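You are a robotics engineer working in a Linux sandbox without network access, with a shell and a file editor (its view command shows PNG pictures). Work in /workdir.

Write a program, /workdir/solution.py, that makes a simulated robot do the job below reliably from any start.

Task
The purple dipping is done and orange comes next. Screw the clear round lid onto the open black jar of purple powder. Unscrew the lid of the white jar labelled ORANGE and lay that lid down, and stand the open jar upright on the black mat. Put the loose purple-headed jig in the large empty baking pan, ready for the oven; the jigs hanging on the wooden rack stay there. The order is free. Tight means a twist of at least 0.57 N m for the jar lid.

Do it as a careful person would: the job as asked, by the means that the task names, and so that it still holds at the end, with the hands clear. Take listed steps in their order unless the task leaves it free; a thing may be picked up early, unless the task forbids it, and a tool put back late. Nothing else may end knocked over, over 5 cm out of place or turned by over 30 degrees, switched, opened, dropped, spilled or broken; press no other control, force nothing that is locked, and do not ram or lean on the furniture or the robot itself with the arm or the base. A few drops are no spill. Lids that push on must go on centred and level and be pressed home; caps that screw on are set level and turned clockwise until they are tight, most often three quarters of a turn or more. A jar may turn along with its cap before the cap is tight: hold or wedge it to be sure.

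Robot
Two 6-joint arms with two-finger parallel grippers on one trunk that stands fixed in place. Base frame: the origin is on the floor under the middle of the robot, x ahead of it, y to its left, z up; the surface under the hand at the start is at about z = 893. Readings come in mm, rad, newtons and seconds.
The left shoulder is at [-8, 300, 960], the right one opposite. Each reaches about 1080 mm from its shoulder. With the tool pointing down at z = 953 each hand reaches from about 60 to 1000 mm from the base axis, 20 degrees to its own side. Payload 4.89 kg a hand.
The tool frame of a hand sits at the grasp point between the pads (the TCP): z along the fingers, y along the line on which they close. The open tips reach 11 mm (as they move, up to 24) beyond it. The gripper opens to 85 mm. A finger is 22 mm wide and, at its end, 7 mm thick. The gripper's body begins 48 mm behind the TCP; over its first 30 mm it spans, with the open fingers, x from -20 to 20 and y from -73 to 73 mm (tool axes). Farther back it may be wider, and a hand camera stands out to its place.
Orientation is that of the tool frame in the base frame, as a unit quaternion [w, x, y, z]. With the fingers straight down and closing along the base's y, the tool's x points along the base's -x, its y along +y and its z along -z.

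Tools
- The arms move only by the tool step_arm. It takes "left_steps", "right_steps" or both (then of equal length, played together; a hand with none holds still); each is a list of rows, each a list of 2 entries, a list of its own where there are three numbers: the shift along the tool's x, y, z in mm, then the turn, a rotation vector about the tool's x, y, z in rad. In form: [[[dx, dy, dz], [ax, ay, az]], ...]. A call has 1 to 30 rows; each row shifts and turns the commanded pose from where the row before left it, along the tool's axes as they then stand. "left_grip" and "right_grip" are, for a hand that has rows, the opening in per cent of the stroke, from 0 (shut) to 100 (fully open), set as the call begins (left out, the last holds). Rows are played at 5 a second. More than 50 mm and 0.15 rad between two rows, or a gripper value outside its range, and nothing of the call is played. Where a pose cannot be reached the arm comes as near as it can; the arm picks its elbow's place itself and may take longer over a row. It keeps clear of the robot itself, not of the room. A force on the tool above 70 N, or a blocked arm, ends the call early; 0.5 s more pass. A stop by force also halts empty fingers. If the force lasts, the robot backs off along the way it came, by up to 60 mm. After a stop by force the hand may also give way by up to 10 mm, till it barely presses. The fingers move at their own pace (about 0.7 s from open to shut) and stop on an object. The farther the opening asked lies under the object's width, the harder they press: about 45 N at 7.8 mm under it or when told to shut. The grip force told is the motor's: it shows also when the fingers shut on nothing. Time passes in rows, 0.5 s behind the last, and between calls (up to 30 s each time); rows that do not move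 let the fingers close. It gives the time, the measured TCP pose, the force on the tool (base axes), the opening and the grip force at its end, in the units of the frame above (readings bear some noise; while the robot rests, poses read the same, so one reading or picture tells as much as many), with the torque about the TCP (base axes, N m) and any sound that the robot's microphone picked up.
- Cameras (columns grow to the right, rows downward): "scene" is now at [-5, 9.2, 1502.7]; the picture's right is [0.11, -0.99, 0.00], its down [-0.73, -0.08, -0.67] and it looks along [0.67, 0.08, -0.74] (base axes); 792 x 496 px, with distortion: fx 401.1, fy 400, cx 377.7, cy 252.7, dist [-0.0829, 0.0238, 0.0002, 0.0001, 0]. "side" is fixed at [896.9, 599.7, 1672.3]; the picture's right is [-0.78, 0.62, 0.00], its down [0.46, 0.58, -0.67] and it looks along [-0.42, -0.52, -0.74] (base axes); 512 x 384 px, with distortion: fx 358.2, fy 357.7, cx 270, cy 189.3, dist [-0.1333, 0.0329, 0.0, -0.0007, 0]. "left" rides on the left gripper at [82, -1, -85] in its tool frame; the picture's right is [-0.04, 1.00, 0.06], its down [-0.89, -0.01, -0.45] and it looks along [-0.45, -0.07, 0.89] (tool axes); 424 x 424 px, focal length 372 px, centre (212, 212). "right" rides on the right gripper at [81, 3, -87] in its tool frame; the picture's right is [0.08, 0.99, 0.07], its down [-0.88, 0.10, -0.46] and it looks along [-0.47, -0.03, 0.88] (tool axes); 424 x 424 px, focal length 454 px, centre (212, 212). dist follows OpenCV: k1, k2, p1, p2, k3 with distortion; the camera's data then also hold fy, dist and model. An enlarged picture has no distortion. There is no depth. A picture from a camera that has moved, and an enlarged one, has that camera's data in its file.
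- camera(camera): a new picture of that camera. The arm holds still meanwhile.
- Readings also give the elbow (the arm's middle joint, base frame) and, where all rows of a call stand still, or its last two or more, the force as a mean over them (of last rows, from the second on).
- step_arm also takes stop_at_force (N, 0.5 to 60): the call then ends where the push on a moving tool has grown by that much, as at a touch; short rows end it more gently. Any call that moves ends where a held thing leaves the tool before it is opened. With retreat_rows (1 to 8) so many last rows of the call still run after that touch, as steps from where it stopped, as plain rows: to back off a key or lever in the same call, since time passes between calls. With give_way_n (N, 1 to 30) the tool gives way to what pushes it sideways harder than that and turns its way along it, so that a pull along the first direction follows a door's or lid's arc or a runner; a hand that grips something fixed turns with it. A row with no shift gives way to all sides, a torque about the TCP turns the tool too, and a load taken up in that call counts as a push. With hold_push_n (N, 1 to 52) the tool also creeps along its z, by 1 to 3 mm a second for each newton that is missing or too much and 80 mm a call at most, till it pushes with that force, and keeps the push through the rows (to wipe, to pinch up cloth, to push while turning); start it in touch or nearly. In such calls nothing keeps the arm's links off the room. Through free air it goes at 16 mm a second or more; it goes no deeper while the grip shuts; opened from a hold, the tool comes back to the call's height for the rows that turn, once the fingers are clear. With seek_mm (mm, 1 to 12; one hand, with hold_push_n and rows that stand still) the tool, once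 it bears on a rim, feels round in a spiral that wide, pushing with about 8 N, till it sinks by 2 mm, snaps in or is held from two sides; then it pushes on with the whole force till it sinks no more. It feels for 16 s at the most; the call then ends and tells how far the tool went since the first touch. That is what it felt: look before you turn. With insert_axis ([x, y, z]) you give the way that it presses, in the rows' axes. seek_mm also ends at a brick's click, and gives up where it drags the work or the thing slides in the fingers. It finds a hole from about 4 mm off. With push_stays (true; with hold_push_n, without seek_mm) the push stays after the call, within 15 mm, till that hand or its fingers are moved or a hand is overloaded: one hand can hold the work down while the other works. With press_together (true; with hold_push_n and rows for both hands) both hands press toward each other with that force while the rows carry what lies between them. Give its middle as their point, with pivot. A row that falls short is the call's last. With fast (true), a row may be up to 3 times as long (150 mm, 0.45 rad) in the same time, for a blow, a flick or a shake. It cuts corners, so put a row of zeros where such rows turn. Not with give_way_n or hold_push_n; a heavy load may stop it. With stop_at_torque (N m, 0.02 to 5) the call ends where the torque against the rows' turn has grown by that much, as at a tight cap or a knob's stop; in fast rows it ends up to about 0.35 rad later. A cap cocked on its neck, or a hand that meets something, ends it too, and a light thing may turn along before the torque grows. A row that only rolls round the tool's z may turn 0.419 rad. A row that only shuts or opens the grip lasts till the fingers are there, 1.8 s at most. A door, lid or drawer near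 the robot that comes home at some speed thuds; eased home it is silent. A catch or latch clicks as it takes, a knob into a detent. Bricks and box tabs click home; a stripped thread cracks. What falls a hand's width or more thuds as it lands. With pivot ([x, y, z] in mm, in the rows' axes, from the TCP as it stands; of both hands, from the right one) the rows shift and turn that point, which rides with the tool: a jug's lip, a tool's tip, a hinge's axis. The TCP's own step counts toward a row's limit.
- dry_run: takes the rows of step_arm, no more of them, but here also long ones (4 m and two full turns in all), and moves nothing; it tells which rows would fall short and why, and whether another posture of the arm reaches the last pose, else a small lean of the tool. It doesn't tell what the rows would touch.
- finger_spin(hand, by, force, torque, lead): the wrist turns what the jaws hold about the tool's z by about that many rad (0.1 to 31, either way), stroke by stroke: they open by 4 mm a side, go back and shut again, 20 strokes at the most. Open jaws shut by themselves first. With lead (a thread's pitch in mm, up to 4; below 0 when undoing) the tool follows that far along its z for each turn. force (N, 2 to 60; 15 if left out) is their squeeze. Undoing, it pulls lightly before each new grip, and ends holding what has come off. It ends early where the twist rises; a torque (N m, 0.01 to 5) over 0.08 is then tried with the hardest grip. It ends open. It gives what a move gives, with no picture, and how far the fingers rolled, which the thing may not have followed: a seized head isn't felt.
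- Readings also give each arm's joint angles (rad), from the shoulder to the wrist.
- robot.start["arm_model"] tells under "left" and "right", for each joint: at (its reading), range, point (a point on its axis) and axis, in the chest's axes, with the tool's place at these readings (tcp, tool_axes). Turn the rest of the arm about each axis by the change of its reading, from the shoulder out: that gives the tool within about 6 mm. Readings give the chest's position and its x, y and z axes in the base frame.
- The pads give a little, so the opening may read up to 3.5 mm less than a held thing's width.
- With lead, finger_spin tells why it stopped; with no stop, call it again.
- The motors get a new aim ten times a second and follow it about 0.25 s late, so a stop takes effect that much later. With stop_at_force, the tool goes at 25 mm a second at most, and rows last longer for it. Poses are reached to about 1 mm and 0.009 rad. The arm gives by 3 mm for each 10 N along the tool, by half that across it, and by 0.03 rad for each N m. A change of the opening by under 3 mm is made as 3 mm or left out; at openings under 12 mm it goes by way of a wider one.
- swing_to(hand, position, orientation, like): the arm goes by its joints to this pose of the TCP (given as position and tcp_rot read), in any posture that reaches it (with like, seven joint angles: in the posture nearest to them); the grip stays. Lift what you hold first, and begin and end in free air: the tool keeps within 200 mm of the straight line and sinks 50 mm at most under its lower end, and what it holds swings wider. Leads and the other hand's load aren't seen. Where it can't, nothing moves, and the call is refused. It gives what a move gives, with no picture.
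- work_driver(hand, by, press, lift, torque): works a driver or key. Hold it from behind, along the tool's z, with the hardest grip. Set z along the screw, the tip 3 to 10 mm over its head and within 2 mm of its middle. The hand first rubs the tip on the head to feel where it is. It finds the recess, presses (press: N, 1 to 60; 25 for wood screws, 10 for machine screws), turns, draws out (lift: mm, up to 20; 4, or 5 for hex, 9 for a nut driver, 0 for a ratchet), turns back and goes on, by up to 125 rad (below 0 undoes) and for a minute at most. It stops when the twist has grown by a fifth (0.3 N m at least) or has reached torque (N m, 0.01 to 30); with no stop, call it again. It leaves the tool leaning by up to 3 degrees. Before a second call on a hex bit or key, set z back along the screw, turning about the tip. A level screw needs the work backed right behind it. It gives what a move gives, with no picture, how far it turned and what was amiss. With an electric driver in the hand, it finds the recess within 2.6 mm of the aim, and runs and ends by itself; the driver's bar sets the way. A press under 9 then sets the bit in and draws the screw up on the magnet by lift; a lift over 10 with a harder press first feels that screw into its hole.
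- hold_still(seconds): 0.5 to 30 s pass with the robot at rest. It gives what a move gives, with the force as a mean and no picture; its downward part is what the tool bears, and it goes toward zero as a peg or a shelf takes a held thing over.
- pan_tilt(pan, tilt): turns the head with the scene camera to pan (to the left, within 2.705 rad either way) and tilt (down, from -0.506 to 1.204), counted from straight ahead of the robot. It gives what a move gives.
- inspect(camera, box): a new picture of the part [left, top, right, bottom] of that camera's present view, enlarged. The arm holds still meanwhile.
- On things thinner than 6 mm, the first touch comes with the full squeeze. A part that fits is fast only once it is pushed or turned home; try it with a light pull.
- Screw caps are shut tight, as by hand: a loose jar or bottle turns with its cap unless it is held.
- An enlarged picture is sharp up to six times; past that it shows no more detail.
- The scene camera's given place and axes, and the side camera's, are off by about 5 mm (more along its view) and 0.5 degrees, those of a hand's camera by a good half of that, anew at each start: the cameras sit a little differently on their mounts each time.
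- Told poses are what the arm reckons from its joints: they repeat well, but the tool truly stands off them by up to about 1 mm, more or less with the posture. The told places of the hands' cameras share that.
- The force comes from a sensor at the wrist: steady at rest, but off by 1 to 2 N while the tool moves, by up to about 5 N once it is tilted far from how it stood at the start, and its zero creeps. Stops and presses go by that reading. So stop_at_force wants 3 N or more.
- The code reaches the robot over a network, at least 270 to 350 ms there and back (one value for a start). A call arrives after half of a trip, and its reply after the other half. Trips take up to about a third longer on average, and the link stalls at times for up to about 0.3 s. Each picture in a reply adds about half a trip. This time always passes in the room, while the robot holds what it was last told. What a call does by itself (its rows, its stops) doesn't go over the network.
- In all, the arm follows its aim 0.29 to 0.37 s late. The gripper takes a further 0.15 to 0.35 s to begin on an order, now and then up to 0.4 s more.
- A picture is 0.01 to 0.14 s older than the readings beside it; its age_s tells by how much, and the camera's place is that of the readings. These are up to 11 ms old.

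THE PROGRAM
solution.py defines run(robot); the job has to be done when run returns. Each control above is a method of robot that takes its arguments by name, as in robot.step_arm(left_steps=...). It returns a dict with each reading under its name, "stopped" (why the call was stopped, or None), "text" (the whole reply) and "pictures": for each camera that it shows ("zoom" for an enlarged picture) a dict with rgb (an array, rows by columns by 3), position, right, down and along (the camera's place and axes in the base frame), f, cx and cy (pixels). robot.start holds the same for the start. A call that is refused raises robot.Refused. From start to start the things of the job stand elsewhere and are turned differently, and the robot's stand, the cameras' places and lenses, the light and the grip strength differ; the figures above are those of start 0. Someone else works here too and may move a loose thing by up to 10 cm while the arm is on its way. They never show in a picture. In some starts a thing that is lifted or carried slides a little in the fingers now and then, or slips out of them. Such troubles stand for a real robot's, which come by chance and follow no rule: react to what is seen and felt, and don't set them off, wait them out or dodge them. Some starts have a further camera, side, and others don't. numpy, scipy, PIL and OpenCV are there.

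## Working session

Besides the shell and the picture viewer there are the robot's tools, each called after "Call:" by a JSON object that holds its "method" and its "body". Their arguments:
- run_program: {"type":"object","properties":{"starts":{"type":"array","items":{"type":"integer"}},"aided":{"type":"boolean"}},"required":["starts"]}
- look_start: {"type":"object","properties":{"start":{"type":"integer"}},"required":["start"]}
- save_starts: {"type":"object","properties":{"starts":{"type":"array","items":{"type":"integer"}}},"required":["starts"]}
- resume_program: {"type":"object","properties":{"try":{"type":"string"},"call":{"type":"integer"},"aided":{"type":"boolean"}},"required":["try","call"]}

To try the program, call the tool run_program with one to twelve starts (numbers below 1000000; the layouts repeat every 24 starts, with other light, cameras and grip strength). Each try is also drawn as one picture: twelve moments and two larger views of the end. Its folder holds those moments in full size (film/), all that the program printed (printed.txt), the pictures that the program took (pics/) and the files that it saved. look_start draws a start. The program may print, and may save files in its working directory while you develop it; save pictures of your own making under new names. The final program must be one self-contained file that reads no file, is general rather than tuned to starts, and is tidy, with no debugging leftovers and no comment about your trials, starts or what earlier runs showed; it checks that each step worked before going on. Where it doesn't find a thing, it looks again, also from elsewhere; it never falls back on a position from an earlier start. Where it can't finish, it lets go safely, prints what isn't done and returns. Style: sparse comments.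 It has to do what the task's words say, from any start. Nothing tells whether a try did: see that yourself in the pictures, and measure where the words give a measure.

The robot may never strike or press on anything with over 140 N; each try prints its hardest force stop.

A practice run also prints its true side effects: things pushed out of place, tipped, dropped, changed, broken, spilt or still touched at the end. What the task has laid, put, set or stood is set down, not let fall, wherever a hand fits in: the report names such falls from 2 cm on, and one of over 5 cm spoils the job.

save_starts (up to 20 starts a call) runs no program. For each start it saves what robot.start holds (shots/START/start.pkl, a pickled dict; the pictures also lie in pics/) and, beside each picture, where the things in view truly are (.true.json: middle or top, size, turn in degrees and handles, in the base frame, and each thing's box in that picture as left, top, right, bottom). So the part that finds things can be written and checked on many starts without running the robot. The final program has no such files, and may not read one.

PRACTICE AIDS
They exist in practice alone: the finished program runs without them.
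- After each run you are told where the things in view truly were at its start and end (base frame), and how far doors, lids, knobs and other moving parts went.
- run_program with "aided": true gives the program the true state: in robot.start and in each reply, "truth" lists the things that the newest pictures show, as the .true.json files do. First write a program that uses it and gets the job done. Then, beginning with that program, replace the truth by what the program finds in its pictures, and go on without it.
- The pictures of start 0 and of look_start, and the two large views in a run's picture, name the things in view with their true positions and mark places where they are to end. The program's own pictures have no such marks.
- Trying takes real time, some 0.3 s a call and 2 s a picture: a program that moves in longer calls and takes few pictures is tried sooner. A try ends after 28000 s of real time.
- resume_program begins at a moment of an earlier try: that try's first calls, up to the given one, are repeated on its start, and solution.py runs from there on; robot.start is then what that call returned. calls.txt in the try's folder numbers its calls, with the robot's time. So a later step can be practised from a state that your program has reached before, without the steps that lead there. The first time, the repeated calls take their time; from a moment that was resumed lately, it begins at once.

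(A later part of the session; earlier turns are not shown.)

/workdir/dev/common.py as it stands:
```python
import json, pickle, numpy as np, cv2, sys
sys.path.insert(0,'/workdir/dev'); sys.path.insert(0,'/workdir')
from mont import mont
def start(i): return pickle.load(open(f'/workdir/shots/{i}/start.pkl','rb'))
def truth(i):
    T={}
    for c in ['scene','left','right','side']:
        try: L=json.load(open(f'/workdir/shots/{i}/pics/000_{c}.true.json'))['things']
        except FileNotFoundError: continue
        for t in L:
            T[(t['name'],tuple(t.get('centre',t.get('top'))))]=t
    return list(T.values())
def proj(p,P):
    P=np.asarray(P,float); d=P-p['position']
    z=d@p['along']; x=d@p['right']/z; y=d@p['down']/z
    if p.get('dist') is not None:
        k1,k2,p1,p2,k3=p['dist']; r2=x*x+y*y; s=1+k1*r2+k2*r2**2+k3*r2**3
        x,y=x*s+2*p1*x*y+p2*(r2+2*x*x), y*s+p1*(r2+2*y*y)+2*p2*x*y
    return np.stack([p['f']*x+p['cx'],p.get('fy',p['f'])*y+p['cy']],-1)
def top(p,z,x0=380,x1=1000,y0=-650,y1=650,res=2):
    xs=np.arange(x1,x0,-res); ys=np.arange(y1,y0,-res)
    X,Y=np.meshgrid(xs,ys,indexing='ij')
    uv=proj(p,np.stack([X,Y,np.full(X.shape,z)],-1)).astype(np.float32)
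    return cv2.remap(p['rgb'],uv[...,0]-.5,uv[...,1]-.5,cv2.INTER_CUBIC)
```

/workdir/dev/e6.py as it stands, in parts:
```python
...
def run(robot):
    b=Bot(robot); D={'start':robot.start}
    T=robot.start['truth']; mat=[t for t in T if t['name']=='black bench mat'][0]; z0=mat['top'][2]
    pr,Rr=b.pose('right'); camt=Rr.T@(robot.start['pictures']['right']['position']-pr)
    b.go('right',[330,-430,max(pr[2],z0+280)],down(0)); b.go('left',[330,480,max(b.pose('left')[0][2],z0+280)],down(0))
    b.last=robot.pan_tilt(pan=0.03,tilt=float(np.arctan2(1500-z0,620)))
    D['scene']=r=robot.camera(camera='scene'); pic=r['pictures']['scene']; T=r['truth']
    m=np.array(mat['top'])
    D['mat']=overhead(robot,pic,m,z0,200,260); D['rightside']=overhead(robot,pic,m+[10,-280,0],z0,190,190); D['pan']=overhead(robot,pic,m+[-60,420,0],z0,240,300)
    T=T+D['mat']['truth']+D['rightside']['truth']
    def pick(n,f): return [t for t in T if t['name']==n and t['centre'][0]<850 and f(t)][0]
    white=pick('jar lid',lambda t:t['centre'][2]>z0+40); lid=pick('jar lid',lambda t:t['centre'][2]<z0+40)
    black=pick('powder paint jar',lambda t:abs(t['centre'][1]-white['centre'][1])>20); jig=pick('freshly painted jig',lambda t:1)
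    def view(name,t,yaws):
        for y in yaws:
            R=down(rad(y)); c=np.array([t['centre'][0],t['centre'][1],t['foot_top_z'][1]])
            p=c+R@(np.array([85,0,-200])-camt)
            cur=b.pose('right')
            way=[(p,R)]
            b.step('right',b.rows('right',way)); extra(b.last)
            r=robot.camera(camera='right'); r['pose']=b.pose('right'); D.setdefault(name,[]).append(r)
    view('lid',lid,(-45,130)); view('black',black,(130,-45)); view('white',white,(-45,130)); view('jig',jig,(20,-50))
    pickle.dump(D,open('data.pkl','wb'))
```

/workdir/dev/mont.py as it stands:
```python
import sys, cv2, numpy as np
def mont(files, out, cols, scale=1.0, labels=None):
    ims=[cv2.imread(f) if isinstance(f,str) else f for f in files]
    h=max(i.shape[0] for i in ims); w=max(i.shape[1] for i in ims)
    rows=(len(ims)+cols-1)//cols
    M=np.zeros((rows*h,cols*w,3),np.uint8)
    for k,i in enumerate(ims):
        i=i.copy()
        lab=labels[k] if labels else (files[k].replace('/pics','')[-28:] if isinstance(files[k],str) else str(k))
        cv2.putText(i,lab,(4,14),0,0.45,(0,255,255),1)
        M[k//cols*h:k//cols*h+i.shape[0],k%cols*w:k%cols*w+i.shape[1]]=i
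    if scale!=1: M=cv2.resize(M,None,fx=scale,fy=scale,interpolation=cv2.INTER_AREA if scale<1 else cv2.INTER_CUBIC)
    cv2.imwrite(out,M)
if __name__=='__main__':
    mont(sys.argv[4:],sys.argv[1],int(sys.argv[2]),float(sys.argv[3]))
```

View /workdir/view/a.png

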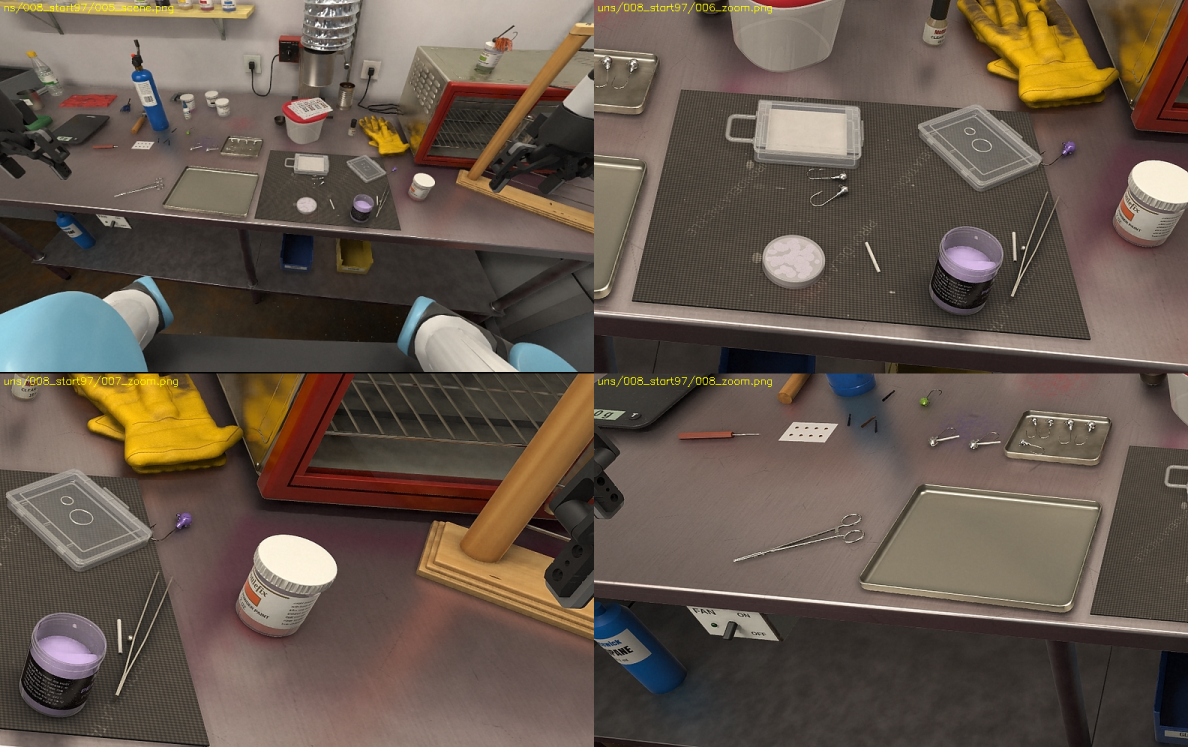

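View /workdir/view/b.png

```text
The path /workdir/view/b.png does not exist. Please provide a valid path.
```

```bash
cd /workdir; python3 - <<'E'
import sys; sys.path.insert(0,'dev')
from common import *
L={}
for i in range(24):
    T=truth(i)+(truth(i+24) if i<16 else [])
    mats={tuple(t['top']) for t in T if t['name']=='black bench mat'}
    mat=[t for t in T if t['name']=='black bench mat'][0]; z0=mat['top'][2]
    def pick(n,f):
        c=[t for t in T if t['name']==n and t['centre'][0]<850 and f(t)]
        return c[0] if c else None
    white=pick('powder paint jar',lambda t:t['foot_top_z'][0]<z0-1.5); black=pick('powder paint jar',lambda t:t['foot_top_z'][0]>z0-1.5)
    lid=pick('jar lid',lambda t:t['centre'][2]<z0+40); jig=pick('freshly painted jig',lambda t:1); pan=pick('baking pan',lambda t:1)
    s=mat['size'][0]/328
    if lid is None:
        a=np.radians(mat['yaw']-178); d=np.array([-111,68])*s; c=np.array(mat['top'][:2])+[d[0]*np.cos(a)-d[1]*np.sin(a),d[0]*np.sin(a)+d[1]*np.cos(a)]
        lid={'centre':c.round().tolist(),'foot_top_z':[z0,z0+11]}; print('guess',i)
    f=lambda t,dz=0:t['centre'][:2]+[t['foot_top_z'][1]+dz]
    L[i]=dict(mat=mat['top'],matyaw=mat['yaw'],scale=round(s,3),white=f(white,3),black=f(black),lid=f(lid),jig=f(jig,-8),pan=f(pan),panyaw=pan['yaw'],pansize=pan['size'])
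    if len(mats)>1: print(i,mats)
open('dev/layouts.py','w').write('LAYOUTS='+repr(L)+'\n')
E
python3 - <<'E'
s=open('/workdir/dev/e6.py').read()
a=s.index("    T=T+D['mat']"); b=s.index("    def view")
s=s[:a]+"    L=min(LAYOUTS.values(),key=lambda l:np.linalg.norm(m-l['mat'])); white,lid,black,jig=[L[k] for k in ('white','lid','black','jig')]\n"+s[b:]
s=s.replace("c=np.array([t['centre'][0],t['centre'][1],t['foot_top_z'][1]])","c=np.array(t)")
open('/workdir/dev/e6.py','w').write(s)
E
cat dev/base.py dev/layouts.py dev/e6.py > solution.py
```

```text
(no output)
```

Call:
{"method": "run_program", "body": {"starts": [96,97,98,99,100,101,102,103,104,105,106,107], "aided": true}}

```text
start 96: the program ran to its end; ended at 44 s after 23 calls; force stops 0; side effects: none; picture: runs/009_start96/film.png
truly, at the start (base frame, mm): powder paint jar middle [523.0, -172.0, 930.0], turned 94.0 degrees; powder paint jar middle [591.0, -389.0, 928.0], turned -175.0 degrees; black bench mat top [616.0, -109.0, 895.0], turned 178.0 degrees; freshly painted jig middle [704.0, -356.0, 898.0], turned 179.0 degrees; baking pan middle [562.0, 284.0, 901.0], turned 6.0 degrees; jar lid middle [591.0, -389.0, 960.0], turned -175.0 degrees; tweezers leg middle [518.0, -316.0, 900.0], turned to -0.0 degrees (shut 0.0, open 4.0); long tweezers middle [529.0, -310.0, 900.0], turned -11.0 degrees; spare masking pin middle [547.0, -278.0, 897.0], turned -99.0 degrees; spare masking pin middle [538.0, -237.0, 897.0], turned -96.0 degrees; jar lid middle [505.0, -41.0, 901.0], turned 178.0 degrees; spare masking pin middle [520.0, -125.0, 897.0], turned -75.0 degrees; ball jig middle [610.0, -80.0, 899.0], turned -138.0 degrees; flat parts box lid middle [705.0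, -265.0, 912.0], turned to -0.0 degrees (shut 0.0, open 150.0); flat parts box middle [704.0, -262.0, 901.0], turned -149.0 degrees; split ring middle [710.0, -268.0, 900.0], turned 178.0 degrees
truly, at the end (base frame, mm): powder paint jar middle [523.0, -172.0, 930.0], turned 94.0 degrees; powder paint jar middle [591.0, -389.0, 928.0], turned -175.0 degrees; black bench mat top [616.0, -109.0, 895.0], turned 178.0 degrees; freshly painted jig middle [704.0, -356.0, 898.0], turned 179.0 degrees; baking pan middle [562.0, 284.0, 901.0], turned 6.0 degrees; jar lid middle [591.0, -389.0, 960.0], turned -175.0 degrees; flat parts box lid middle [705.0, -265.0, 912.0], turned to -0.0 degrees (shut 0.0, open 150.0); split ring middle [710.0, -268.0, 900.0], turned 178.0 degrees; flat parts box middle [704.0, -262.0, 901.0], turned -149.0 degrees; tweezers leg middle [518.0, -316.0, 900.0], turned to -0.0 degrees (shut 0.0, open 4.0); long tweezers middle [529.0, -310.0, 900.0], turned -11.0 degrees; leather work glove middle [912.0, -372.0, 918.0]; spare masking pin middle [538.0, -237.0, 897.0], turned -96.0 degrees; leather work glove middle [945.0, -367.0, 900.0]; left oven door middle [737.0, -611.0, 1066.0], turned to 0.0 degrees (shut 0.0, open 105.0); bench mat middle [616.0, -110.0, 894.0], turned 178.0 degrees
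truly, parts that move: tweezers leg turns from 0 (shut) to 4 (open) degrees: -0 at the start, -0 to -0 on the way, -0 at the end; flat parts box lid turns from 0 (shut) to 150 (open) degrees: -0 at the start, -0 to -0 on the way, -0 at the end; foam-lined jig box lid turns from 0 (shut) to 150 (open) degrees: -0 at the start, -0 to -0 on the way, -0 at the end; forceps handle turns from 0 (shut) to 30 (open) degrees: -0 at the start, -0 to -0 on the way, -0 at the end; fan switch turns from 0 (shut) to 50 (open) degrees: -0 at the start, -0 to -0 on the way, -0 at the end; left oven door turns from 0 (shut) to 105 (open) degrees: 0 at the start, 0 to 0 on the way, 0 at the end

start 97: the program ran to its end; ended at 46 s after 23 calls; force stops 0; side effects: none; picture: runs/009_start97/film.png
truly, at the start (base frame, mm): powder paint jar middle [500.0, -221.0, 912.0], turned -9.0 degrees; powder paint jar middle [602.0, -439.0, 910.0], turned -178.0 degrees; black bench mat top [639.0, -126.0, 878.0], turned 176.0 degrees; freshly painted jig middle [718.0, -376.0, 880.0], turned 177.0 degrees; baking pan middle [591.0, 262.0, 883.0], turned -96.0 degrees; jar lid middle [602.0, -439.0, 942.0], turned -178.0 degrees; tweezers leg middle [558.0, -311.0, 882.0], turned to -0.0 degrees (shut 0.0, open 4.0); long tweezers middle [571.0, -309.0, 882.0], turned -28.0 degrees; spare masking pin middle [565.0, -293.0, 879.0], turned -101.0 degrees; jar lid middle [532.0, -55.0, 883.0], turned 176.0 degrees; spare masking pin middle [557.0, -251.0, 879.0], turned -98.0 degrees; spare masking pin middle [544.0, -139.0, 879.0], turned -77.0 degrees; ball jig middle [634.0, -97.0, 881.0], turned -140.0 degrees; flat parts box lid middle [723.0, -285.0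, 894.0], turned to -0.0 degrees (shut 0.0, open 150.0); bench mat middle [639.0, -128.0, 876.0], turned 176.0 degrees; flat parts box middle [721.0, -282.0, 884.0], turned -151.0 degrees
truly, at the end (base frame, mm): powder paint jar middle [500.0, -221.0, 912.0], turned -9.0 degrees; powder paint jar middle [602.0, -439.0, 910.0], turned -178.0 degrees; black bench mat top [639.0, -126.0, 878.0], turned 176.0 degrees; freshly painted jig middle [718.0, -376.0, 880.0], turned 177.0 degrees; baking pan middle [591.0, 262.0, 883.0], turned -96.0 degrees; flat parts box lid middle [723.0, -285.0, 894.0], turned to -0.0 degrees (shut 0.0, open 150.0); jar lid middle [602.0, -439.0, 942.0], turned -178.0 degrees; split ring middle [727.0, -288.0, 882.0], turned 176.0 degrees; flat parts box middle [721.0, -282.0, 884.0], turned -151.0 degrees; split ring middle [753.0, -278.0, 882.0], turned 176.0 degrees; long tweezers middle [571.0, -309.0, 882.0], turned -28.0 degrees; tweezers leg middle [558.0, -311.0, 882.0], turned to -0.0 degrees (shut 0.0, open 4.0); leather work glove middle [924.0, -399.0, 900.0]; leather work glove middle [957.0, -395.0, 882.0]; left oven door middle [741.0, -629.0, 1044.0], turned to 0.0 degrees (shut 0.0, open 105.0); clear coat cap middle [960.0, -265.0, 933.0], turned -50.0 degrees
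truly, parts that move: tweezers leg turns from 0 (shut) to 4 (open) degrees: -0 at the start, -0 to -0 on the way, -0 at the end; flat parts box lid turns from 0 (shut) to 150 (open) degrees: -0 at the start, -0 to -0 on the way, -0 at the end; forceps handle turns from 0 (shut) to 30 (open) degrees: -0 at the start, -0 to -0 on the way, -0 at the end; foam-lined jig box lid turns from 0 (shut) to 150 (open) degrees: -0 at the start, -0 to -0 on the way, -0 at the end; left oven door turns from 0 (shut) to 105 (open) degrees: 0 at the start, 0 to 0 on the way, 0 at the end

start 98: the program ran to its end; ended at 44 s after 23 calls; force stops 0; side effects: none; picture: runs/009_start98/film.png
truly, at the start (base frame, mm): powder paint jar middle [579.0, -96.0, 986.0], turned 154.0 degrees; powder paint jar middle [685.0, -307.0, 983.0], turned 175.0 degrees; black bench mat top [716.0, -21.0, 952.0], turned 179.0 degrees; freshly painted jig middle [797.0, -263.0, 954.0], turned 179.0 degrees; baking pan middle [608.0, 405.0, 958.0], turned 74.0 degrees; jar lid middle [607.0, 43.0, 958.0], turned 179.0 degrees; jar lid middle [685.0, -307.0, 1015.0], turned 175.0 degrees; tweezers leg middle [621.0, -159.0, 957.0], turned to -0.0 degrees (shut 0.0, open 4.0); long tweezers middle [633.0, -156.0, 957.0], turned -25.0 degrees; spare masking pin middle [624.0, -38.0, 953.0], turned -74.0 degrees; spare masking pin middle [642.0, -147.0, 953.0], turned -95.0 degrees; spare masking pin middle [652.0, -187.0, 953.0], turned -98.0 degrees; ball jig middle [710.0, 7.0, 955.0], turned -137.0 degrees; bench mat middle [716.0, -23.0, 951.0], turned 179.0 degrees; ball jig middle [743.0, 9.0, 955.0], turned -176.0 degrees
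truly, at the end (base frame, mm): powder paint jar middle [579.0, -96.0, 986.0], turned 154.0 degrees; powder paint jar middle [685.0, -307.0, 983.0], turned 175.0 degrees; black bench mat top [716.0, -21.0, 952.0], turned 179.0 degrees; freshly painted jig middle [797.0, -263.0, 954.0], turned 179.0 degrees; baking pan middle [608.0, 405.0, 958.0], turned 74.0 degrees; flat parts box lid middle [806.0, -172.0, 970.0], turned to -0.0 degrees (shut 0.0, open 150.0); jar lid middle [685.0, -307.0, 1015.0], turned 175.0 degrees; split ring middle [810.0, -175.0, 957.0], turned 179.0 degrees; flat parts box middle [804.0, -169.0, 958.0], turned -148.0 degrees; split ring middle [836.0, -163.0, 957.0], turned 179.0 degrees; spare masking pin middle [652.0, -187.0, 953.0], turned -98.0 degrees; leather work glove middle [1008.0, -272.0, 974.0]; tweezers leg middle [621.0, -159.0, 957.0], turned to -0.0 degrees (shut 0.0, open 4.0); long tweezers middle [633.0, -156.0, 957.0], turned -25.0 degrees; leather work glove middle [1040.0, -267.0, 956.0]; left oven door middle [841.0, -507.0, 1135.0], turned to 0.0 degrees (shut 0.0, open 105.0)
truly, parts that move: tweezers leg turns from 0 (shut) to 4 (open) degrees: -0 at the start, -0 to -0 on the way, -0 at the end; foam-lined jig box lid turns from 0 (shut) to 150 (open) degrees: -0 at the start, -0 to -0 on the way, -0 at the end; flat parts box lid turns from 0 (shut) to 150 (open) degrees: -0 at the start, -0 to -0 on the way, -0 at the end; left oven door turns from 0 (shut) to 105 (open) degrees: 0 at the start, 0 to 0 on the way, 0 at the end

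start 99: the program ran to its end; ended at 43 s after 23 calls; force stops 0; side effects: none; picture: runs/009_start99/film.png
truly, at the start (base frame, mm): powder paint jar middle [500.0, -148.0, 917.0], turned 106.0 degrees; powder paint jar middle [642.0, -427.0, 914.0], turned 157.0 degrees; black bench mat top [653.0, -145.0, 882.0], turned 174.0 degrees; freshly painted jig middle [726.0, -401.0, 884.0], turned 175.0 degrees; baking pan middle [637.0, 216.0, 887.0], turned -3.0 degrees; jar lid middle [642.0, -427.0, 947.0], turned 157.0 degrees; left oven door middle [742.0, -657.0, 1051.0], turned to 0.0 degrees (shut 0.0, open 105.0); tweezers leg middle [561.0, -345.0, 886.0], turned to -0.0 degrees (shut 0.0, open 4.0); jig with eyes middle [570.0, -854.0, 1221.0], turned 145.0 degrees; long tweezers middle [567.0, -333.0, 886.0], turned 23.0 degrees; jar lid middle [545.0, -70.0, 887.0], turned 174.0 degrees; spare masking pin middle [573.0, -311.0, 883.0], turned -102.0 degrees; wooden jig rack middle [545.0, -879.0, 1127.0], turned -125.0 degrees; jig with eyes middle [536.0, -902.0, 1221.0], turned 145.0 degrees; spare masking pin middle [566.0, -269.0, 883.0], turned -99.0 degrees; spare masking pin middle [556.0, -155.0, 883.0], turned -78.0 degrees
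truly, at the end (base frame, mm): powder paint jar middle [500.0, -148.0, 917.0], turned 106.0 degrees; powder paint jar middle [642.0, -427.0, 914.0], turned 157.0 degrees; black bench mat top [653.0, -145.0, 882.0], turned 174.0 degrees; freshly painted jig middle [726.0, -401.0, 884.0], turned 175.0 degrees; baking pan middle [637.0, 216.0, 887.0], turned -3.0 degrees; jar lid middle [642.0, -427.0, 947.0], turned 157.0 degrees; flat parts box lid middle [733.0, -308.0, 898.0], turned to -0.0 degrees (shut 0.0, open 150.0); split ring middle [737.0, -311.0, 886.0], turned 174.0 degrees; flat parts box middle [731.0, -305.0, 887.0], turned -152.0 degrees; split ring middle [762.0, -302.0, 886.0], turned 174.0 degrees; tweezers leg middle [561.0, -345.0, 886.0], turned to -0.0 degrees (shut 0.0, open 4.0); long tweezers middle [567.0, -333.0, 886.0], turned 23.0 degrees; spare masking pin middle [573.0, -311.0, 883.0], turned -102.0 degrees; leather work glove middle [934.0, -429.0, 904.0]; spare masking pin middle [566.0, -269.0, 883.0], turned -99.0 degrees; leather work glove middle [967.0, -426.0, 886.0]
truly, parts that move: left oven door turns from 0 (shut) to 105 (open) degrees: 0 at the start, 0 to 0 on the way, 0 at the end; tweezers leg turns from 0 (shut) to 4 (open) degrees: -0 at the start, -0 to -0 on the way, -0 at the end; foam-lined jig box lid turns from 0 (shut) to 150 (open) degrees: -0 at the start, -0 to -0 on the way, -0 at the end; flat parts box lid turns from 0 (shut) to 150 (open) degrees: -0 at the start, -0 to -0 on the way, -0 at the end

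start 100: the program ran to its end; ended at 43 s after 23 calls; force stops 0; side effects: none; picture: runs/009_start100/film.png
truly, at the start (base frame, mm): powder paint jar middle [620.0, 225.0, 1043.0], turned 62.0 degrees; powder paint jar middle [697.0, -279.0, 1040.0], turned -169.0 degrees; black bench mat top [667.0, 28.0, 1008.0], turned -175.0 degrees; freshly painted jig middle [778.0, -210.0, 1010.0], turned -174.0 degrees; baking pan middle [570.0, 392.0, 1014.0], turned 14.0 degrees; jar lid middle [548.0, 81.0, 1013.0], turned -175.0 degrees; spare masking pin middle [606.0, -110.0, 1009.0], turned -88.0 degrees; spare masking pin middle [574.0, 0.0, 1009.0], turned -67.0 degrees; long tweezers middle [621.0, -177.0, 1013.0], turned 19.0 degrees; tweezers leg middle [613.0, -188.0, 1013.0], turned to -0.0 degrees (shut 0.0, open 4.0); spare masking pin middle [620.0, -149.0, 1009.0], turned -91.0 degrees; jar lid middle [697.0, -279.0, 1072.0], turned -169.0 degrees
truly, at the end (base frame, mm): powder paint jar middle [620.0, 225.0, 1043.0], turned 62.0 degrees; powder paint jar middle [697.0, -279.0, 1040.0], turned -169.0 degrees; black bench mat top [667.0, 28.0, 1008.0], turned -175.0 degrees; freshly painted jig middle [778.0, -210.0, 1010.0], turned -174.0 degrees; baking pan middle [570.0, 392.0, 1014.0], turned 14.0 degrees; jar lid middle [697.0, -279.0, 1072.0], turned -169.0 degrees; flat parts box lid middle [776.0, -116.0, 1026.0], turned to -0.0 degrees (shut 0.0, open 150.0); split ring middle [780.0, -118.0, 1013.0], turned -175.0 degrees; flat parts box middle [773.0, -113.0, 1014.0], turned -141.0 degrees; split ring middle [803.0, -105.0, 1013.0], turned -175.0 degrees; tweezers leg middle [613.0, -188.0, 1013.0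], turned to -0.0 degrees (shut 0.0, open 4.0); long tweezers middle [621.0, -177.0, 1013.0], turned 19.0 degrees; spare masking pin middle [620.0, -149.0, 1009.0], turned -91.0 degrees; leather work glove middle [995.0, -196.0, 1030.0]; spare masking pin middle [606.0, -110.0, 1009.0], turned -88.0 degrees; leather work glove middle [1026.0, -187.0, 1012.0]
truly, parts that move: tweezers leg turns from 0 (shut) to 4 (open) degrees: -0 at the start, -0 to -0 on the way, -0 at the end; forceps handle turns from 0 (shut) to 30 (open) degrees: -0 at the start, -0 to -0 on the way, -0 at the end; foam-lined jig box lid turns from 0 (shut) to 150 (open) degrees: -0 at the start, -0 to -0 on the way, -0 at the end; left oven door turns from 0 (shut) to 105 (open) degrees: 0 at the start, 0 to 0 on the way, 0 at the end; flat parts box lid turns from 0 (shut) to 150 (open) degrees: -0 at the start, -0 to -0 on the way, -0 at the end
   >> right hand out of reach, approached as far as the arm can: row 3 (row 3: joint 3 at its end (1 is at the shoulder); short by 16.0 mm and 0.0 rad)
   >> right hand out of reach, approached as far as the arm can: row 2 (row 2: joint 3 at its end (1 is at the shoulder); short by 5.0 mm and 0.14 rad)

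start 101: the program ran to its end; ended at 43 s after 23 calls; force stops 0; side effects: none; picture: runs/009_start101/film.png
truly, at the start (base frame, mm): powder paint jar middle [542.0, -119.0, 1023.0], turned 1.0 degrees; powder paint jar middle [630.0, -320.0, 1020.0], turned 166.0 degrees; black bench mat top [622.0, -27.0, 988.0], turned -177.0 degrees; freshly painted jig middle [734.0, -270.0, 990.0], turned -177.0 degrees; baking pan middle [532.0, 380.0, 994.0], turned 86.0 degrees; jar lid middle [630.0, -320.0, 1053.0], turned 166.0 degrees; jar lid middle [503.0, 32.0, 993.0], turned -177.0 degrees; tweezers leg middle [525.0, -233.0, 993.0], turned to -0.0 degrees (shut 0.0, open 4.0); long tweezers middle [535.0, -224.0, 993.0], turned 7.0 degrees; spare masking pin middle [567.0, -206.0, 989.0], turned -94.0 degrees; spare masking pin middle [554.0, -165.0, 989.0], turned -91.0 degrees; spare masking pin middle [526.0, -52.0, 989.0], turned -70.0 degrees; ball jig middle [613.0, 2.0, 991.0], turned -133.0 degrees; bench mat middle [622.0, -29.0, 986.0], turned -177.0 degrees; ball jig middle [648.0, 6.0, 991.0], turned -171.0 degrees; flat parts box lid middle [727.0, -178.0, 1007.0], turned to -0.0 degrees (shut 0.0, open 150.0)
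truly, at the end (base frame, mm): powder paint jar middle [542.0, -119.0, 1023.0], turned 1.0 degrees; powder paint jar middle [630.0, -320.0, 1020.0], turned 166.0 degrees; black bench mat top [622.0, -27.0, 988.0], turned -177.0 degrees; freshly painted jig middle [734.0, -270.0, 990.0], turned -177.0 degrees; baking pan middle [532.0, 380.0, 994.0], turned 86.0 degrees; jar lid middle [630.0, -320.0, 1053.0], turned 166.0 degrees; flat parts box lid middle [727.0, -178.0, 1007.0], turned to -0.0 degrees (shut 0.0, open 150.0); split ring middle [732.0, -181.0, 993.0], turned -177.0 degrees; flat parts box middle [725.0, -175.0, 995.0], turned -144.0 degrees; split ring middle [758.0, -167.0, 993.0], turned -177.0 degrees; spare masking pin middle [567.0, -206.0, 989.0], turned -94.0 degrees; leather work glove middle [946.0, -269.0, 1011.0]; spare masking pin middle [554.0, -165.0, 989.0], turned -91.0 degrees; tweezers leg middle [525.0, -233.0, 993.0], turned to -0.0 degrees (shut 0.0, open 4.0); long tweezers middle [535.0, -224.0, 993.0], turned 7.0 degrees; leather work glove middle [979.0, -261.0, 992.0]
truly, parts that move: tweezers leg turns from 0 (shut) to 4 (open) degrees: -0 at the start, -0 to -0 on the way, -0 at the end; flat parts box lid turns from 0 (shut) to 150 (open) degrees: -0 at the start, -0 to -0 on the way, -0 at the end; foam-lined jig box lid turns from 0 (shut) to 150 (open) degrees: -0 at the start, -0 to -0 on the way, -0 at the end; forceps handle turns from 0 (shut) to 30 (open) degrees: -0 at the start, -0 to -0 on the way, -0 at the end; left oven door turns from 0 (shut) to 105 (open) degrees: 0 at the start, 0 to 0 on the way, 0 at the end

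start 102: the program ran to its end; ended at 42 s after 23 calls; force stops 0; side effects: none; picture: runs/009_start102/film.png
truly, at the start (base frame, mm): powder paint jar middle [598.0, 161.0, 786.0], turned 92.0 degrees; powder paint jar middle [698.0, -222.0, 784.0], turned -167.0 degrees; black bench mat top [652.0, 37.0, 756.0], turned -174.0 degrees; freshly painted jig middle [760.0, -167.0, 758.0], turned -173.0 degrees; baking pan middle [538.0, 401.0, 760.0], turned -83.0 degrees; jar lid middle [698.0, -222.0, 812.0], turned -167.0 degrees; tweezers leg middle [580.0, -144.0, 760.0], turned to -0.0 degrees (shut 0.0, open 4.0); long tweezers middle [588.0, -135.0, 759.0], turned 10.0 degrees; jig with eyes middle [750.0, -478.0, 1047.0], turned 157.0 degrees; spare masking pin middle [614.0, -118.0, 757.0], turned -90.0 degrees; left oven door middle [819.0, -381.0, 901.0], turned to 0.0 degrees (shut 0.0, open 105.0); spare masking pin middle [601.0, -84.0, 757.0], turned -88.0 degrees; flat parts box lid middle [749.0, -87.0, 770.0], turned to -0.0 degrees (shut 0.0, open 150.0); heavy ball jig middle [804.0, 326.0, 760.0], turned -127.0 degrees; masking pin middle [740.0, 449.0, 757.0], turned 30.0 degrees; flat parts box middle [747.0, -85.0, 760.0], turned -140.0 degrees
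truly, at the end (base frame, mm): powder paint jar middle [598.0, 161.0, 786.0], turned 92.0 degrees; powder paint jar middle [698.0, -222.0, 784.0], turned -167.0 degrees; black bench mat top [652.0, 37.0, 756.0], turned -174.0 degrees; freshly painted jig middle [760.0, -167.0, 758.0], turned -173.0 degrees; baking pan middle [538.0, 401.0, 760.0], turned -83.0 degrees; jar lid middle [698.0, -222.0, 812.0], turned -167.0 degrees; flat parts box lid middle [749.0, -87.0, 770.0], turned to -0.0 degrees (shut 0.0, open 150.0); split ring middle [753.0, -89.0, 759.0], turned -174.0 degrees; flat parts box middle [747.0, -85.0, 760.0], turned -140.0 degrees; split ring middle [775.0, -77.0, 759.0], turned -174.0 degrees; leather work glove middle [941.0, -154.0, 775.0]; tweezers leg middle [580.0, -144.0, 760.0], turned to -0.0 degrees (shut 0.0, open 4.0); long tweezers middle [588.0, -135.0, 759.0], turned 10.0 degrees; left oven door middle [819.0, -381.0, 901.0], turned to 0.0 degrees (shut 0.0, open 105.0); leather work glove middle [968.0, -145.0, 759.0]; bench mat middle [652.0, 35.0, 754.0], turned -173.0 degrees
truly, parts that move: tweezers leg turns from 0 (shut) to 4 (open) degrees: -0 at the start, -0 to -0 on the way, -0 at the end; left oven door turns from 0 (shut) to 105 (open) degrees: 0 at the start, 0 to 0 on the way, 0 at the end; flat parts box lid turns from 0 (shut) to 150 (open) degrees: -0 at the start, -0 to -0 on the way, -0 at the end; torch gas knob turns from 0 (shut) to 180 (open) degrees: 0 at the start, 0 to 0 on the way, 0 at the end; forceps handle turns from 0 (shut) to 30 (open) degrees: -0 at the start, -0 to -0 on the way, -0 at the end; fan switch turns from 0 (shut) to 50 (open) degrees: -0 at the start, -0 to -0 on the way, -0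 at the end; foam-lined jig box lid turns from 0 (shut) to 150 (open) degrees: -0 at the start, -0 to -0 on the way, -0 at the end

start 103: the program ran to its end; ended at 44 s after 23 calls; force stops 0; side effects: none; picture: runs/009_start103/film.png
truly, at the start (base frame, mm): powder paint jar middle [551.0, -56.0, 874.0], turned -170.0 degrees; powder paint jar middle [671.0, -267.0, 871.0], turned -176.0 degrees; black bench mat top [658.0, 7.0, 843.0], turned -178.0 degrees; freshly painted jig middle [753.0, -203.0, 845.0], turned -177.0 degrees; baking pan middle [551.0, 407.0, 848.0], turned 150.0 degrees; jar lid middle [671.0, -267.0, 900.0], turned -176.0 degrees; jar lid middle [556.0, 59.0, 848.0], turned -178.0 degrees; tweezers leg middle [574.0, -170.0, 847.0], turned to -0.0 degrees (shut 0.0, open 4.0); long tweezers middle [582.0, -162.0, 847.0], turned 6.0 degrees; spare masking pin middle [610.0, -147.0, 844.0], turned -94.0 degrees; spare masking pin middle [599.0, -111.0, 844.0], turned -91.0 degrees; spare masking pin middle [576.0, -14.0, 844.0], turned -70.0 degrees; ball jig middle [651.0, 32.0, 846.0], turned -134.0 degrees; ball jig middle [681.0, 36.0, 846.0], turned -172.0 degrees; foam-lined jig box lid middle [735.0, 56.0, 864.0], turned to -0.0 degrees (shut 0.0, open 150.0); bench mat middle [658.0, 5.0, 842.0], turned -177.0 degrees
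truly, at the end (base frame, mm): powder paint jar middle [551.0, -56.0, 874.0], turned -170.0 degrees; powder paint jar middle [671.0, -267.0, 871.0], turned -176.0 degrees; black bench mat top [658.0, 7.0, 843.0], turned -178.0 degrees; freshly painted jig middle [753.0, -203.0, 845.0], turned -177.0 degrees; baking pan middle [551.0, 407.0, 848.0], turned 150.0 degrees; jar lid middle [671.0, -267.0, 900.0], turned -176.0 degrees; flat parts box lid middle [748.0, -124.0, 859.0], turned to -0.0 degrees (shut 0.0, open 150.0); split ring middle [752.0, -127.0, 847.0], turned -178.0 degrees; flat parts box middle [746.0, -122.0, 849.0], turned -144.0 degrees; split ring middle [774.0, -115.0, 847.0], turned -178.0 degrees; leather work glove middle [936.0, -204.0, 863.0]; tweezers leg middle [574.0, -170.0, 847.0], turned to -0.0 degrees (shut 0.0, open 4.0); long tweezers middle [582.0, -162.0, 847.0], turned 6.0 degrees; leather work glove middle [965.0, -197.0, 847.0]; left oven door middle [799.0, -425.0, 1004.0], turned to 0.0 degrees (shut 0.0, open 105.0); bench mat middle [658.0, 5.0, 842.0], turned -177.0 degrees
truly, parts that move: tweezers leg turns from 0 (shut) to 4 (open) degrees: -0 at the start, -0 to -0 on the way, -0 at the end; foam-lined jig box lid turns from 0 (shut) to 150 (open) degrees: -0 at the start, -0 to -0 on the way, -0 at the end; forceps handle turns from 0 (shut) to 30 (open) degrees: -0 at the start, -0 to -0 on the way, -0 at the end; extinguisher strap turns from 0 (shut) to 110 (open) degrees: 0 at the start, 0 to 0 on the way, 0 at the end; fan switch turns from 0 (shut) to 50 (open) degrees: -0 at the start, -0 to -0 on the way, -0 at the end; flat parts box lid turns from 0 (shut) to 150 (open) degrees: -0 at the start, -0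 to -0 on the way, -0 at the end; left oven door turns from 0 (shut) to 105 (open) degrees: 0 at the start, 0 to 0 on the way, 0 at the end

start 104: the program ran to its end; ended at 45 s after 23 calls; force stops 0; side effects: none; picture: runs/009_start104/film.png
truly, at the start (base frame, mm): powder paint jar middle [599.0, 175.0, 855.0], turned 115.0 degrees; powder paint jar middle [692.0, -252.0, 852.0], turned -158.0 degrees; black bench mat top [679.0, 37.0, 823.0], turned -176.0 degrees; freshly painted jig middle [783.0, -179.0, 825.0], turned -175.0 degrees; baking pan middle [594.0, 411.0, 828.0], turned 76.0 degrees; jar lid middle [692.0, -252.0, 882.0], turned -158.0 degrees; tweezers leg middle [597.0, -148.0, 827.0], turned to -0.0 degrees (shut 0.0, open 4.0); long tweezers middle [605.0, -140.0, 827.0], turned 8.0 degrees; spare masking pin middle [633.0, -124.0, 824.0], turned -93.0 degrees; spare masking pin middle [621.0, -87.0, 824.0], turned -90.0 degrees; left oven door middle [836.0, -406.0, 980.0], turned to 0.0 degrees (shut 0.0, open 105.0); jig with eyes middle [760.0, -505.0, 1138.0], turned 155.0 degrees; flat parts box lid middle [775.0, -96.0, 837.0], turned to -0.0 degrees (shut 0.0, open 150.0); flat parts box middle [773.0, -94.0, 828.0], turned -143.0 degrees; split ring middle [779.0, -98.0, 827.0], turned -176.0 degrees; split ring middle [800.0, -87.0, 827.0], turned -176.0 degrees
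truly, at the end (base frame, mm): powder paint jar middle [599.0, 175.0, 855.0], turned 115.0 degrees; powder paint jar middle [692.0, -252.0, 852.0], turned -158.0 degrees; black bench mat top [679.0, 37.0, 823.0], turned -176.0 degrees; freshly painted jig middle [783.0, -179.0, 825.0], turned -175.0 degrees; baking pan middle [594.0, 411.0, 828.0], turned 76.0 degrees; flat parts box lid middle [775.0, -96.0, 837.0], turned to -0.0 degrees (shut 0.0, open 150.0); jar lid middle [692.0, -252.0, 882.0], turned -158.0 degrees; split ring middle [779.0, -98.0, 827.0], turned -176.0 degrees; flat parts box middle [773.0, -94.0, 828.0], turned -143.0 degrees; split ring middle [800.0, -87.0, 827.0], turned -176.0 degrees; leather work glove middle [973.0, -174.0, 843.0]; tweezers leg middle [597.0, -148.0, 827.0], turned to -0.0 degrees (shut 0.0, open 4.0); long tweezers middle [605.0, -140.0, 827.0], turned 8.0 degrees; leather work glove middle [1002.0, -166.0, 827.0]; left oven door middle [836.0, -406.0, 980.0], turned to 0.0 degrees (shut 0.0, open 105.0); bench mat middle [679.0, 35.0, 822.0], turned -176.0 degrees
truly, parts that move: tweezers leg turns from 0 (shut) to 4 (open) degrees: -0 at the start, -0 to -0 on the way, -0 at the end; left oven door turns from 0 (shut) to 105 (open) degrees: 0 at the start, 0 to 0 on the way, 0 at the end; flat parts box lid turns from 0 (shut) to 150 (open) degrees: -0 at the start, -0 to -0 on the way, -0 at the end; forceps handle turns from 0 (shut) to 30 (open) degrees: -0 at the start, -0 to -0 on the way, -0 at the end; foam-lined jig box lid turns from 0 (shut) to 150 (open) degrees: -0 at the start, -0 to -0 on the way, -0 at the end; extinguisher strap turns from 0 (shut) to 110 (open) degrees: 0 at the start, 0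 to 0 on the way, 0 at the end

start 105: the program ran to its end; ended at 46 s after 23 calls; force stops 0; side effects: none; picture: runs/009_start105/film.png
truly, at the start (base frame, mm): powder paint jar middle [631.0, -65.0, 885.0], turned -27.0 degrees; powder paint jar middle [671.0, -320.0, 882.0], turned -162.0 degrees; black bench mat top [685.0, -11.0, 851.0], turned -180.0 degrees; freshly painted jig middle [782.0, -251.0, 853.0], turned -179.0 degrees; baking pan middle [613.0, 407.0, 856.0], turned 73.0 degrees; jar lid middle [671.0, -320.0, 914.0], turned -162.0 degrees; jar lid middle [575.0, 50.0, 856.0], turned -180.0 degrees; spare masking pin middle [625.0, -180.0, 852.0], turned -96.0 degrees; tweezers leg middle [629.0, -160.0, 855.0], turned to -0.0 degrees (shut 0.0, open 4.0); long tweezers middle [636.0, -150.0, 855.0], turned 19.0 degrees; spare masking pin middle [614.0, -140.0, 852.0], turned -93.0 degrees; left oven door middle [823.0, -496.0, 1012.0], turned to 0.0 degrees (shut 0.0, open 105.0); spare masking pin middle [593.0, -31.0, 852.0], turned -72.0 degrees; ball jig middle [678.0, 17.0, 854.0], turned -136.0 degrees; jig with eyes middle [677.0, -702.0, 1175.0], turned 151.0 degrees; ball jig middle [712.0, 20.0, 854.0], turned -174.0 degrees
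truly, at the end (base frame, mm): powder paint jar middle [631.0, -65.0, 885.0], turned -27.0 degrees; powder paint jar middle [671.0, -320.0, 882.0], turned -162.0 degrees; black bench mat top [685.0, -11.0, 851.0], turned -180.0 degrees; freshly painted jig middle [782.0, -251.0, 853.0], turned -179.0 degrees; baking pan middle [613.0, 407.0, 856.0], turned 73.0 degrees; flat parts box lid middle [779.0, -160.0, 866.0], turned to -0.0 degrees (shut 0.0, open 150.0); jar lid middle [671.0, -320.0, 914.0], turned -162.0 degrees; split ring middle [783.0, -163.0, 855.0], turned -180.0 degrees; flat parts box middle [777.0, -157.0, 856.0], turned -146.0 degrees; split ring middle [807.0, -152.0, 855.0], turned -180.0 degrees; spare masking pin middle [625.0, -180.0, 852.0], turned -96.0 degrees; tweezers leg middle [629.0, -160.0, 855.0], turned to -0.0 degrees (shut 0.0, open 4.0); long tweezers middle [636.0, -150.0, 855.0], turned 19.0 degrees; leather work glove middle [985.0, -256.0, 873.0]; spare masking pin middle [614.0, -140.0, 852.0], turned -93.0 degrees; left oven door middle [823.0, -496.0, 1012.0], turned to 0.0 degrees (shut 0.0, open 105.0)
truly, parts that move: tweezers leg turns from 0 (shut) to 4 (open) degrees: -0 at the start, -0 to -0 on the way, -0 at the end; left oven door turns from 0 (shut) to 105 (open) degrees: 0 at the start, 0 to 0 on the way, 0 at the end; foam-lined jig box lid turns from 0 (shut) to 150 (open) degrees: -0 at the start, -0 to -0 on the way, -0 at the end; flat parts box lid turns from 0 (shut) to 150 (open) degrees: -0 at the start, -0 to -0 on the way, -0 at the end

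start 106: the program ran to its end; ended at 44 s after 23 calls; force stops 0; side effects: none; picture: runs/009_start106/film.png
truly, at the start (base frame, mm): powder paint jar middle [654.0, 97.0, 893.0], turned 63.0 degrees; powder paint jar middle [624.0, -348.0, 890.0], turned -177.0 degrees; black bench mat top [644.0, -75.0, 858.0], turned 173.0 degrees; freshly painted jig middle [712.0, -328.0, 861.0], turned 174.0 degrees; baking pan middle [600.0, 370.0, 863.0], turned -110.0 degrees; jar lid middle [624.0, -348.0, 922.0], turned -177.0 degrees; long tweezers middle [560.0, -268.0, 862.0], turned -8.0 degrees; tweezers leg middle [550.0, -275.0, 863.0], turned to -0.0 degrees (shut 0.0, open 4.0); spare masking pin middle [563.0, -237.0, 860.0], turned -103.0 degrees; spare masking pin middle [557.0, -196.0, 860.0], turned -100.0 degrees; jar lid middle [540.0, 1.0, 864.0], turned 173.0 degrees; spare masking pin middle [548.0, -84.0, 860.0], turned -79.0 degrees; flat parts box lid middle [720.0, -236.0, 875.0], turned to -0.0 degrees (shut 0.0, open 150.0); flat parts box middle [719.0, -233.0, 864.0], turned -153.0 degrees; split ring middle [724.0, -239.0, 863.0], turned 173.0 degrees; bench mat middle [644.0, -76.0, 857.0], turned 174.0 degrees
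truly, at the end (base frame, mm): powder paint jar middle [654.0, 97.0, 893.0], turned 63.0 degrees; powder paint jar middle [624.0, -348.0, 890.0], turned -177.0 degrees; black bench mat top [644.0, -75.0, 858.0], turned 173.0 degrees; freshly painted jig middle [712.0, -328.0, 861.0], turned 174.0 degrees; baking pan middle [600.0, 370.0, 863.0], turned -110.0 degrees; jar lid middle [624.0, -348.0, 922.0], turned -177.0 degrees; flat parts box lid middle [720.0, -236.0, 875.0], turned to -0.0 degrees (shut 0.0, open 150.0); split ring middle [724.0, -239.0, 863.0], turned 173.0 degrees; flat parts box middle [719.0, -233.0, 864.0], turned -153.0 degrees; split ring middle [749.0, -231.0, 863.0], turned 173.0 degrees; tweezers leg middle [550.0, -275.0, 863.0], turned to -0.0 degrees (shut 0.0, open 4.0); long tweezers middle [560.0, -268.0, 862.0], turned -8.0 degrees; leather work glove middle [916.0, -358.0, 881.0]; left oven door middle [724.0, -580.0, 1022.0], turned to 0.0 degrees (shut 0.0, open 105.0); leather work glove middle [949.0, -356.0, 862.0]; bench mat middle [644.0, -76.0, 857.0], turned 174.0 degrees
truly, parts that move: tweezers leg turns from 0 (shut) to 4 (open) degrees: -0 at the start, -0 to -0 on the way, -0 at the end; flat parts box lid turns from 0 (shut) to 150 (open) degrees: -0 at the start, -0 to -0 on the way, -0 at the end; foam-lined jig box lid turns from 0 (shut) to 150 (open) degrees: -0 at the start, -0 to -0 on the way, -0 at the end; left oven door turns from 0 (shut) to 105 (open) degrees: 0 at the start, 0 to 0 on the way, 0 at the end

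start 107: the program ran to its end; ended at 42 s after 23 calls; force stops 0; side effects: none; picture: runs/009_start107/film.png
truly, at the start (base frame, mm): powder paint jar middle [605.0, -150.0, 815.0], turned 162.0 degrees; powder paint jar middle [654.0, -370.0, 813.0], turned -164.0 degrees; black bench mat top [679.0, -102.0, 784.0], turned 177.0 degrees; freshly painted jig middle [754.0, -323.0, 786.0], turned 177.0 degrees; baking pan middle [617.0, 273.0, 789.0], turned 84.0 degrees; jig with eyes middle [694.0, -634.0, 1087.0], turned 148.0 degrees; jar lid middle [654.0, -370.0, 841.0], turned -164.0 degrees; jar lid middle [582.0, -41.0, 789.0], turned 177.0 degrees; jig with eyes middle [636.0, -727.0, 1087.0], turned 148.0 degrees; left oven door middle [779.0, -547.0, 935.0], turned to 0.0 degrees (shut 0.0, open 105.0); jig with eyes middle [609.0, -770.0, 1087.0], turned 148.0 degrees; ball jig middle [674.0, -76.0, 787.0], turned -139.0 degrees; tweezers leg middle [578.0, -271.0, 789.0], turned to -0.0 degrees (shut 0.0, open 4.0); long tweezers middle [587.0, -264.0, 789.0], turned 1.0 degrees; wooden jig rack middle [616.0, -750.0, 1003.0], turned -122.0 degrees; ball jig middle [705.0, -75.0, 787.0], turned -177.0 degrees
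truly, at the end (base frame, mm): powder paint jar middle [605.0, -150.0, 815.0], turned 162.0 degrees; powder paint jar middle [654.0, -370.0, 813.0], turned -164.0 degrees; black bench mat top [679.0, -102.0, 784.0], turned 177.0 degrees; freshly painted jig middle [754.0, -323.0, 786.0], turned 177.0 degrees; baking pan middle [617.0, 273.0, 789.0], turned 84.0 degrees; flat parts box lid middle [757.0, -242.0, 799.0], turned to -0.0 degrees (shut 0.0, open 150.0); jar lid middle [654.0, -370.0, 841.0], turned -164.0 degrees; split ring middle [761.0, -245.0, 788.0], turned 177.0 degrees; flat parts box middle [755.0, -239.0, 789.0], turned -150.0 degrees; split ring middle [785.0, -235.0, 788.0], turned 177.0 degrees; spare masking pin middle [617.0, -251.0, 786.0], turned -100.0 degrees; leather work glove middle [938.0, -339.0, 804.0]; tweezers leg middle [578.0, -271.0, 789.0], turned to -0.0 degrees (shut 0.0, open 4.0); long tweezers middle [587.0, -264.0, 789.0], turned 1.0 degrees; leather work glove middle [967.0, -335.0, 788.0]; left oven door middle [779.0, -547.0, 935.0], turned to 0.0 degrees (shut 0.0, open 105.0)
truly, parts that move: left oven door turns from 0 (shut) to 105 (open) degrees: 0 at the start, 0 to 0 on the way, 0 at the end; tweezers leg turns from 0 (shut) to 4 (open) degrees: -0 at the start, -0 to -0 on the way, -0 at the end; foam-lined jig box lid turns from 0 (shut) to 150 (open) degrees: -0 at the start, -0 to -0 on the way, -0 at the end; fan switch turns from 0 (shut) to 50 (open) degrees: -0 at the start, -0 to -0 on the way, -0 at the end; flat parts box lid turns from 0 (shut) to 150 (open) degrees: -0 at the start, -0 to -0 on the way, -0 at the end
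```

```bash
cd /workdir; ls runs
python3 - <<'E'
import sys; sys.path.insert(0,'dev')
from common import *
ims=[];labs=[]
for s in (96,99,102,103,107):
    D=pickle.load(open(f'runs/009_start{s}/data.pkl','rb'))
    for k,i in (('lid',0),('black',0),('black',1),('white',0),('white',1),('jig',1)):
        ims.append(D[k][i]['pictures']['right']['rgb'][...,::-1].copy()); labs.append(f'{s} {k}')
mont(ims,'view/a.png',6,0.68,labs)
E
```

```text
003_start0
004_start0
005_start0
006_start0
007_start0
008_start96
008_start97
009_start100
009_start101
009_start102
009_start103
009_start104
009_start105
009_start106
009_start107
009_start96
009_start97
009_start98
009_start99
```

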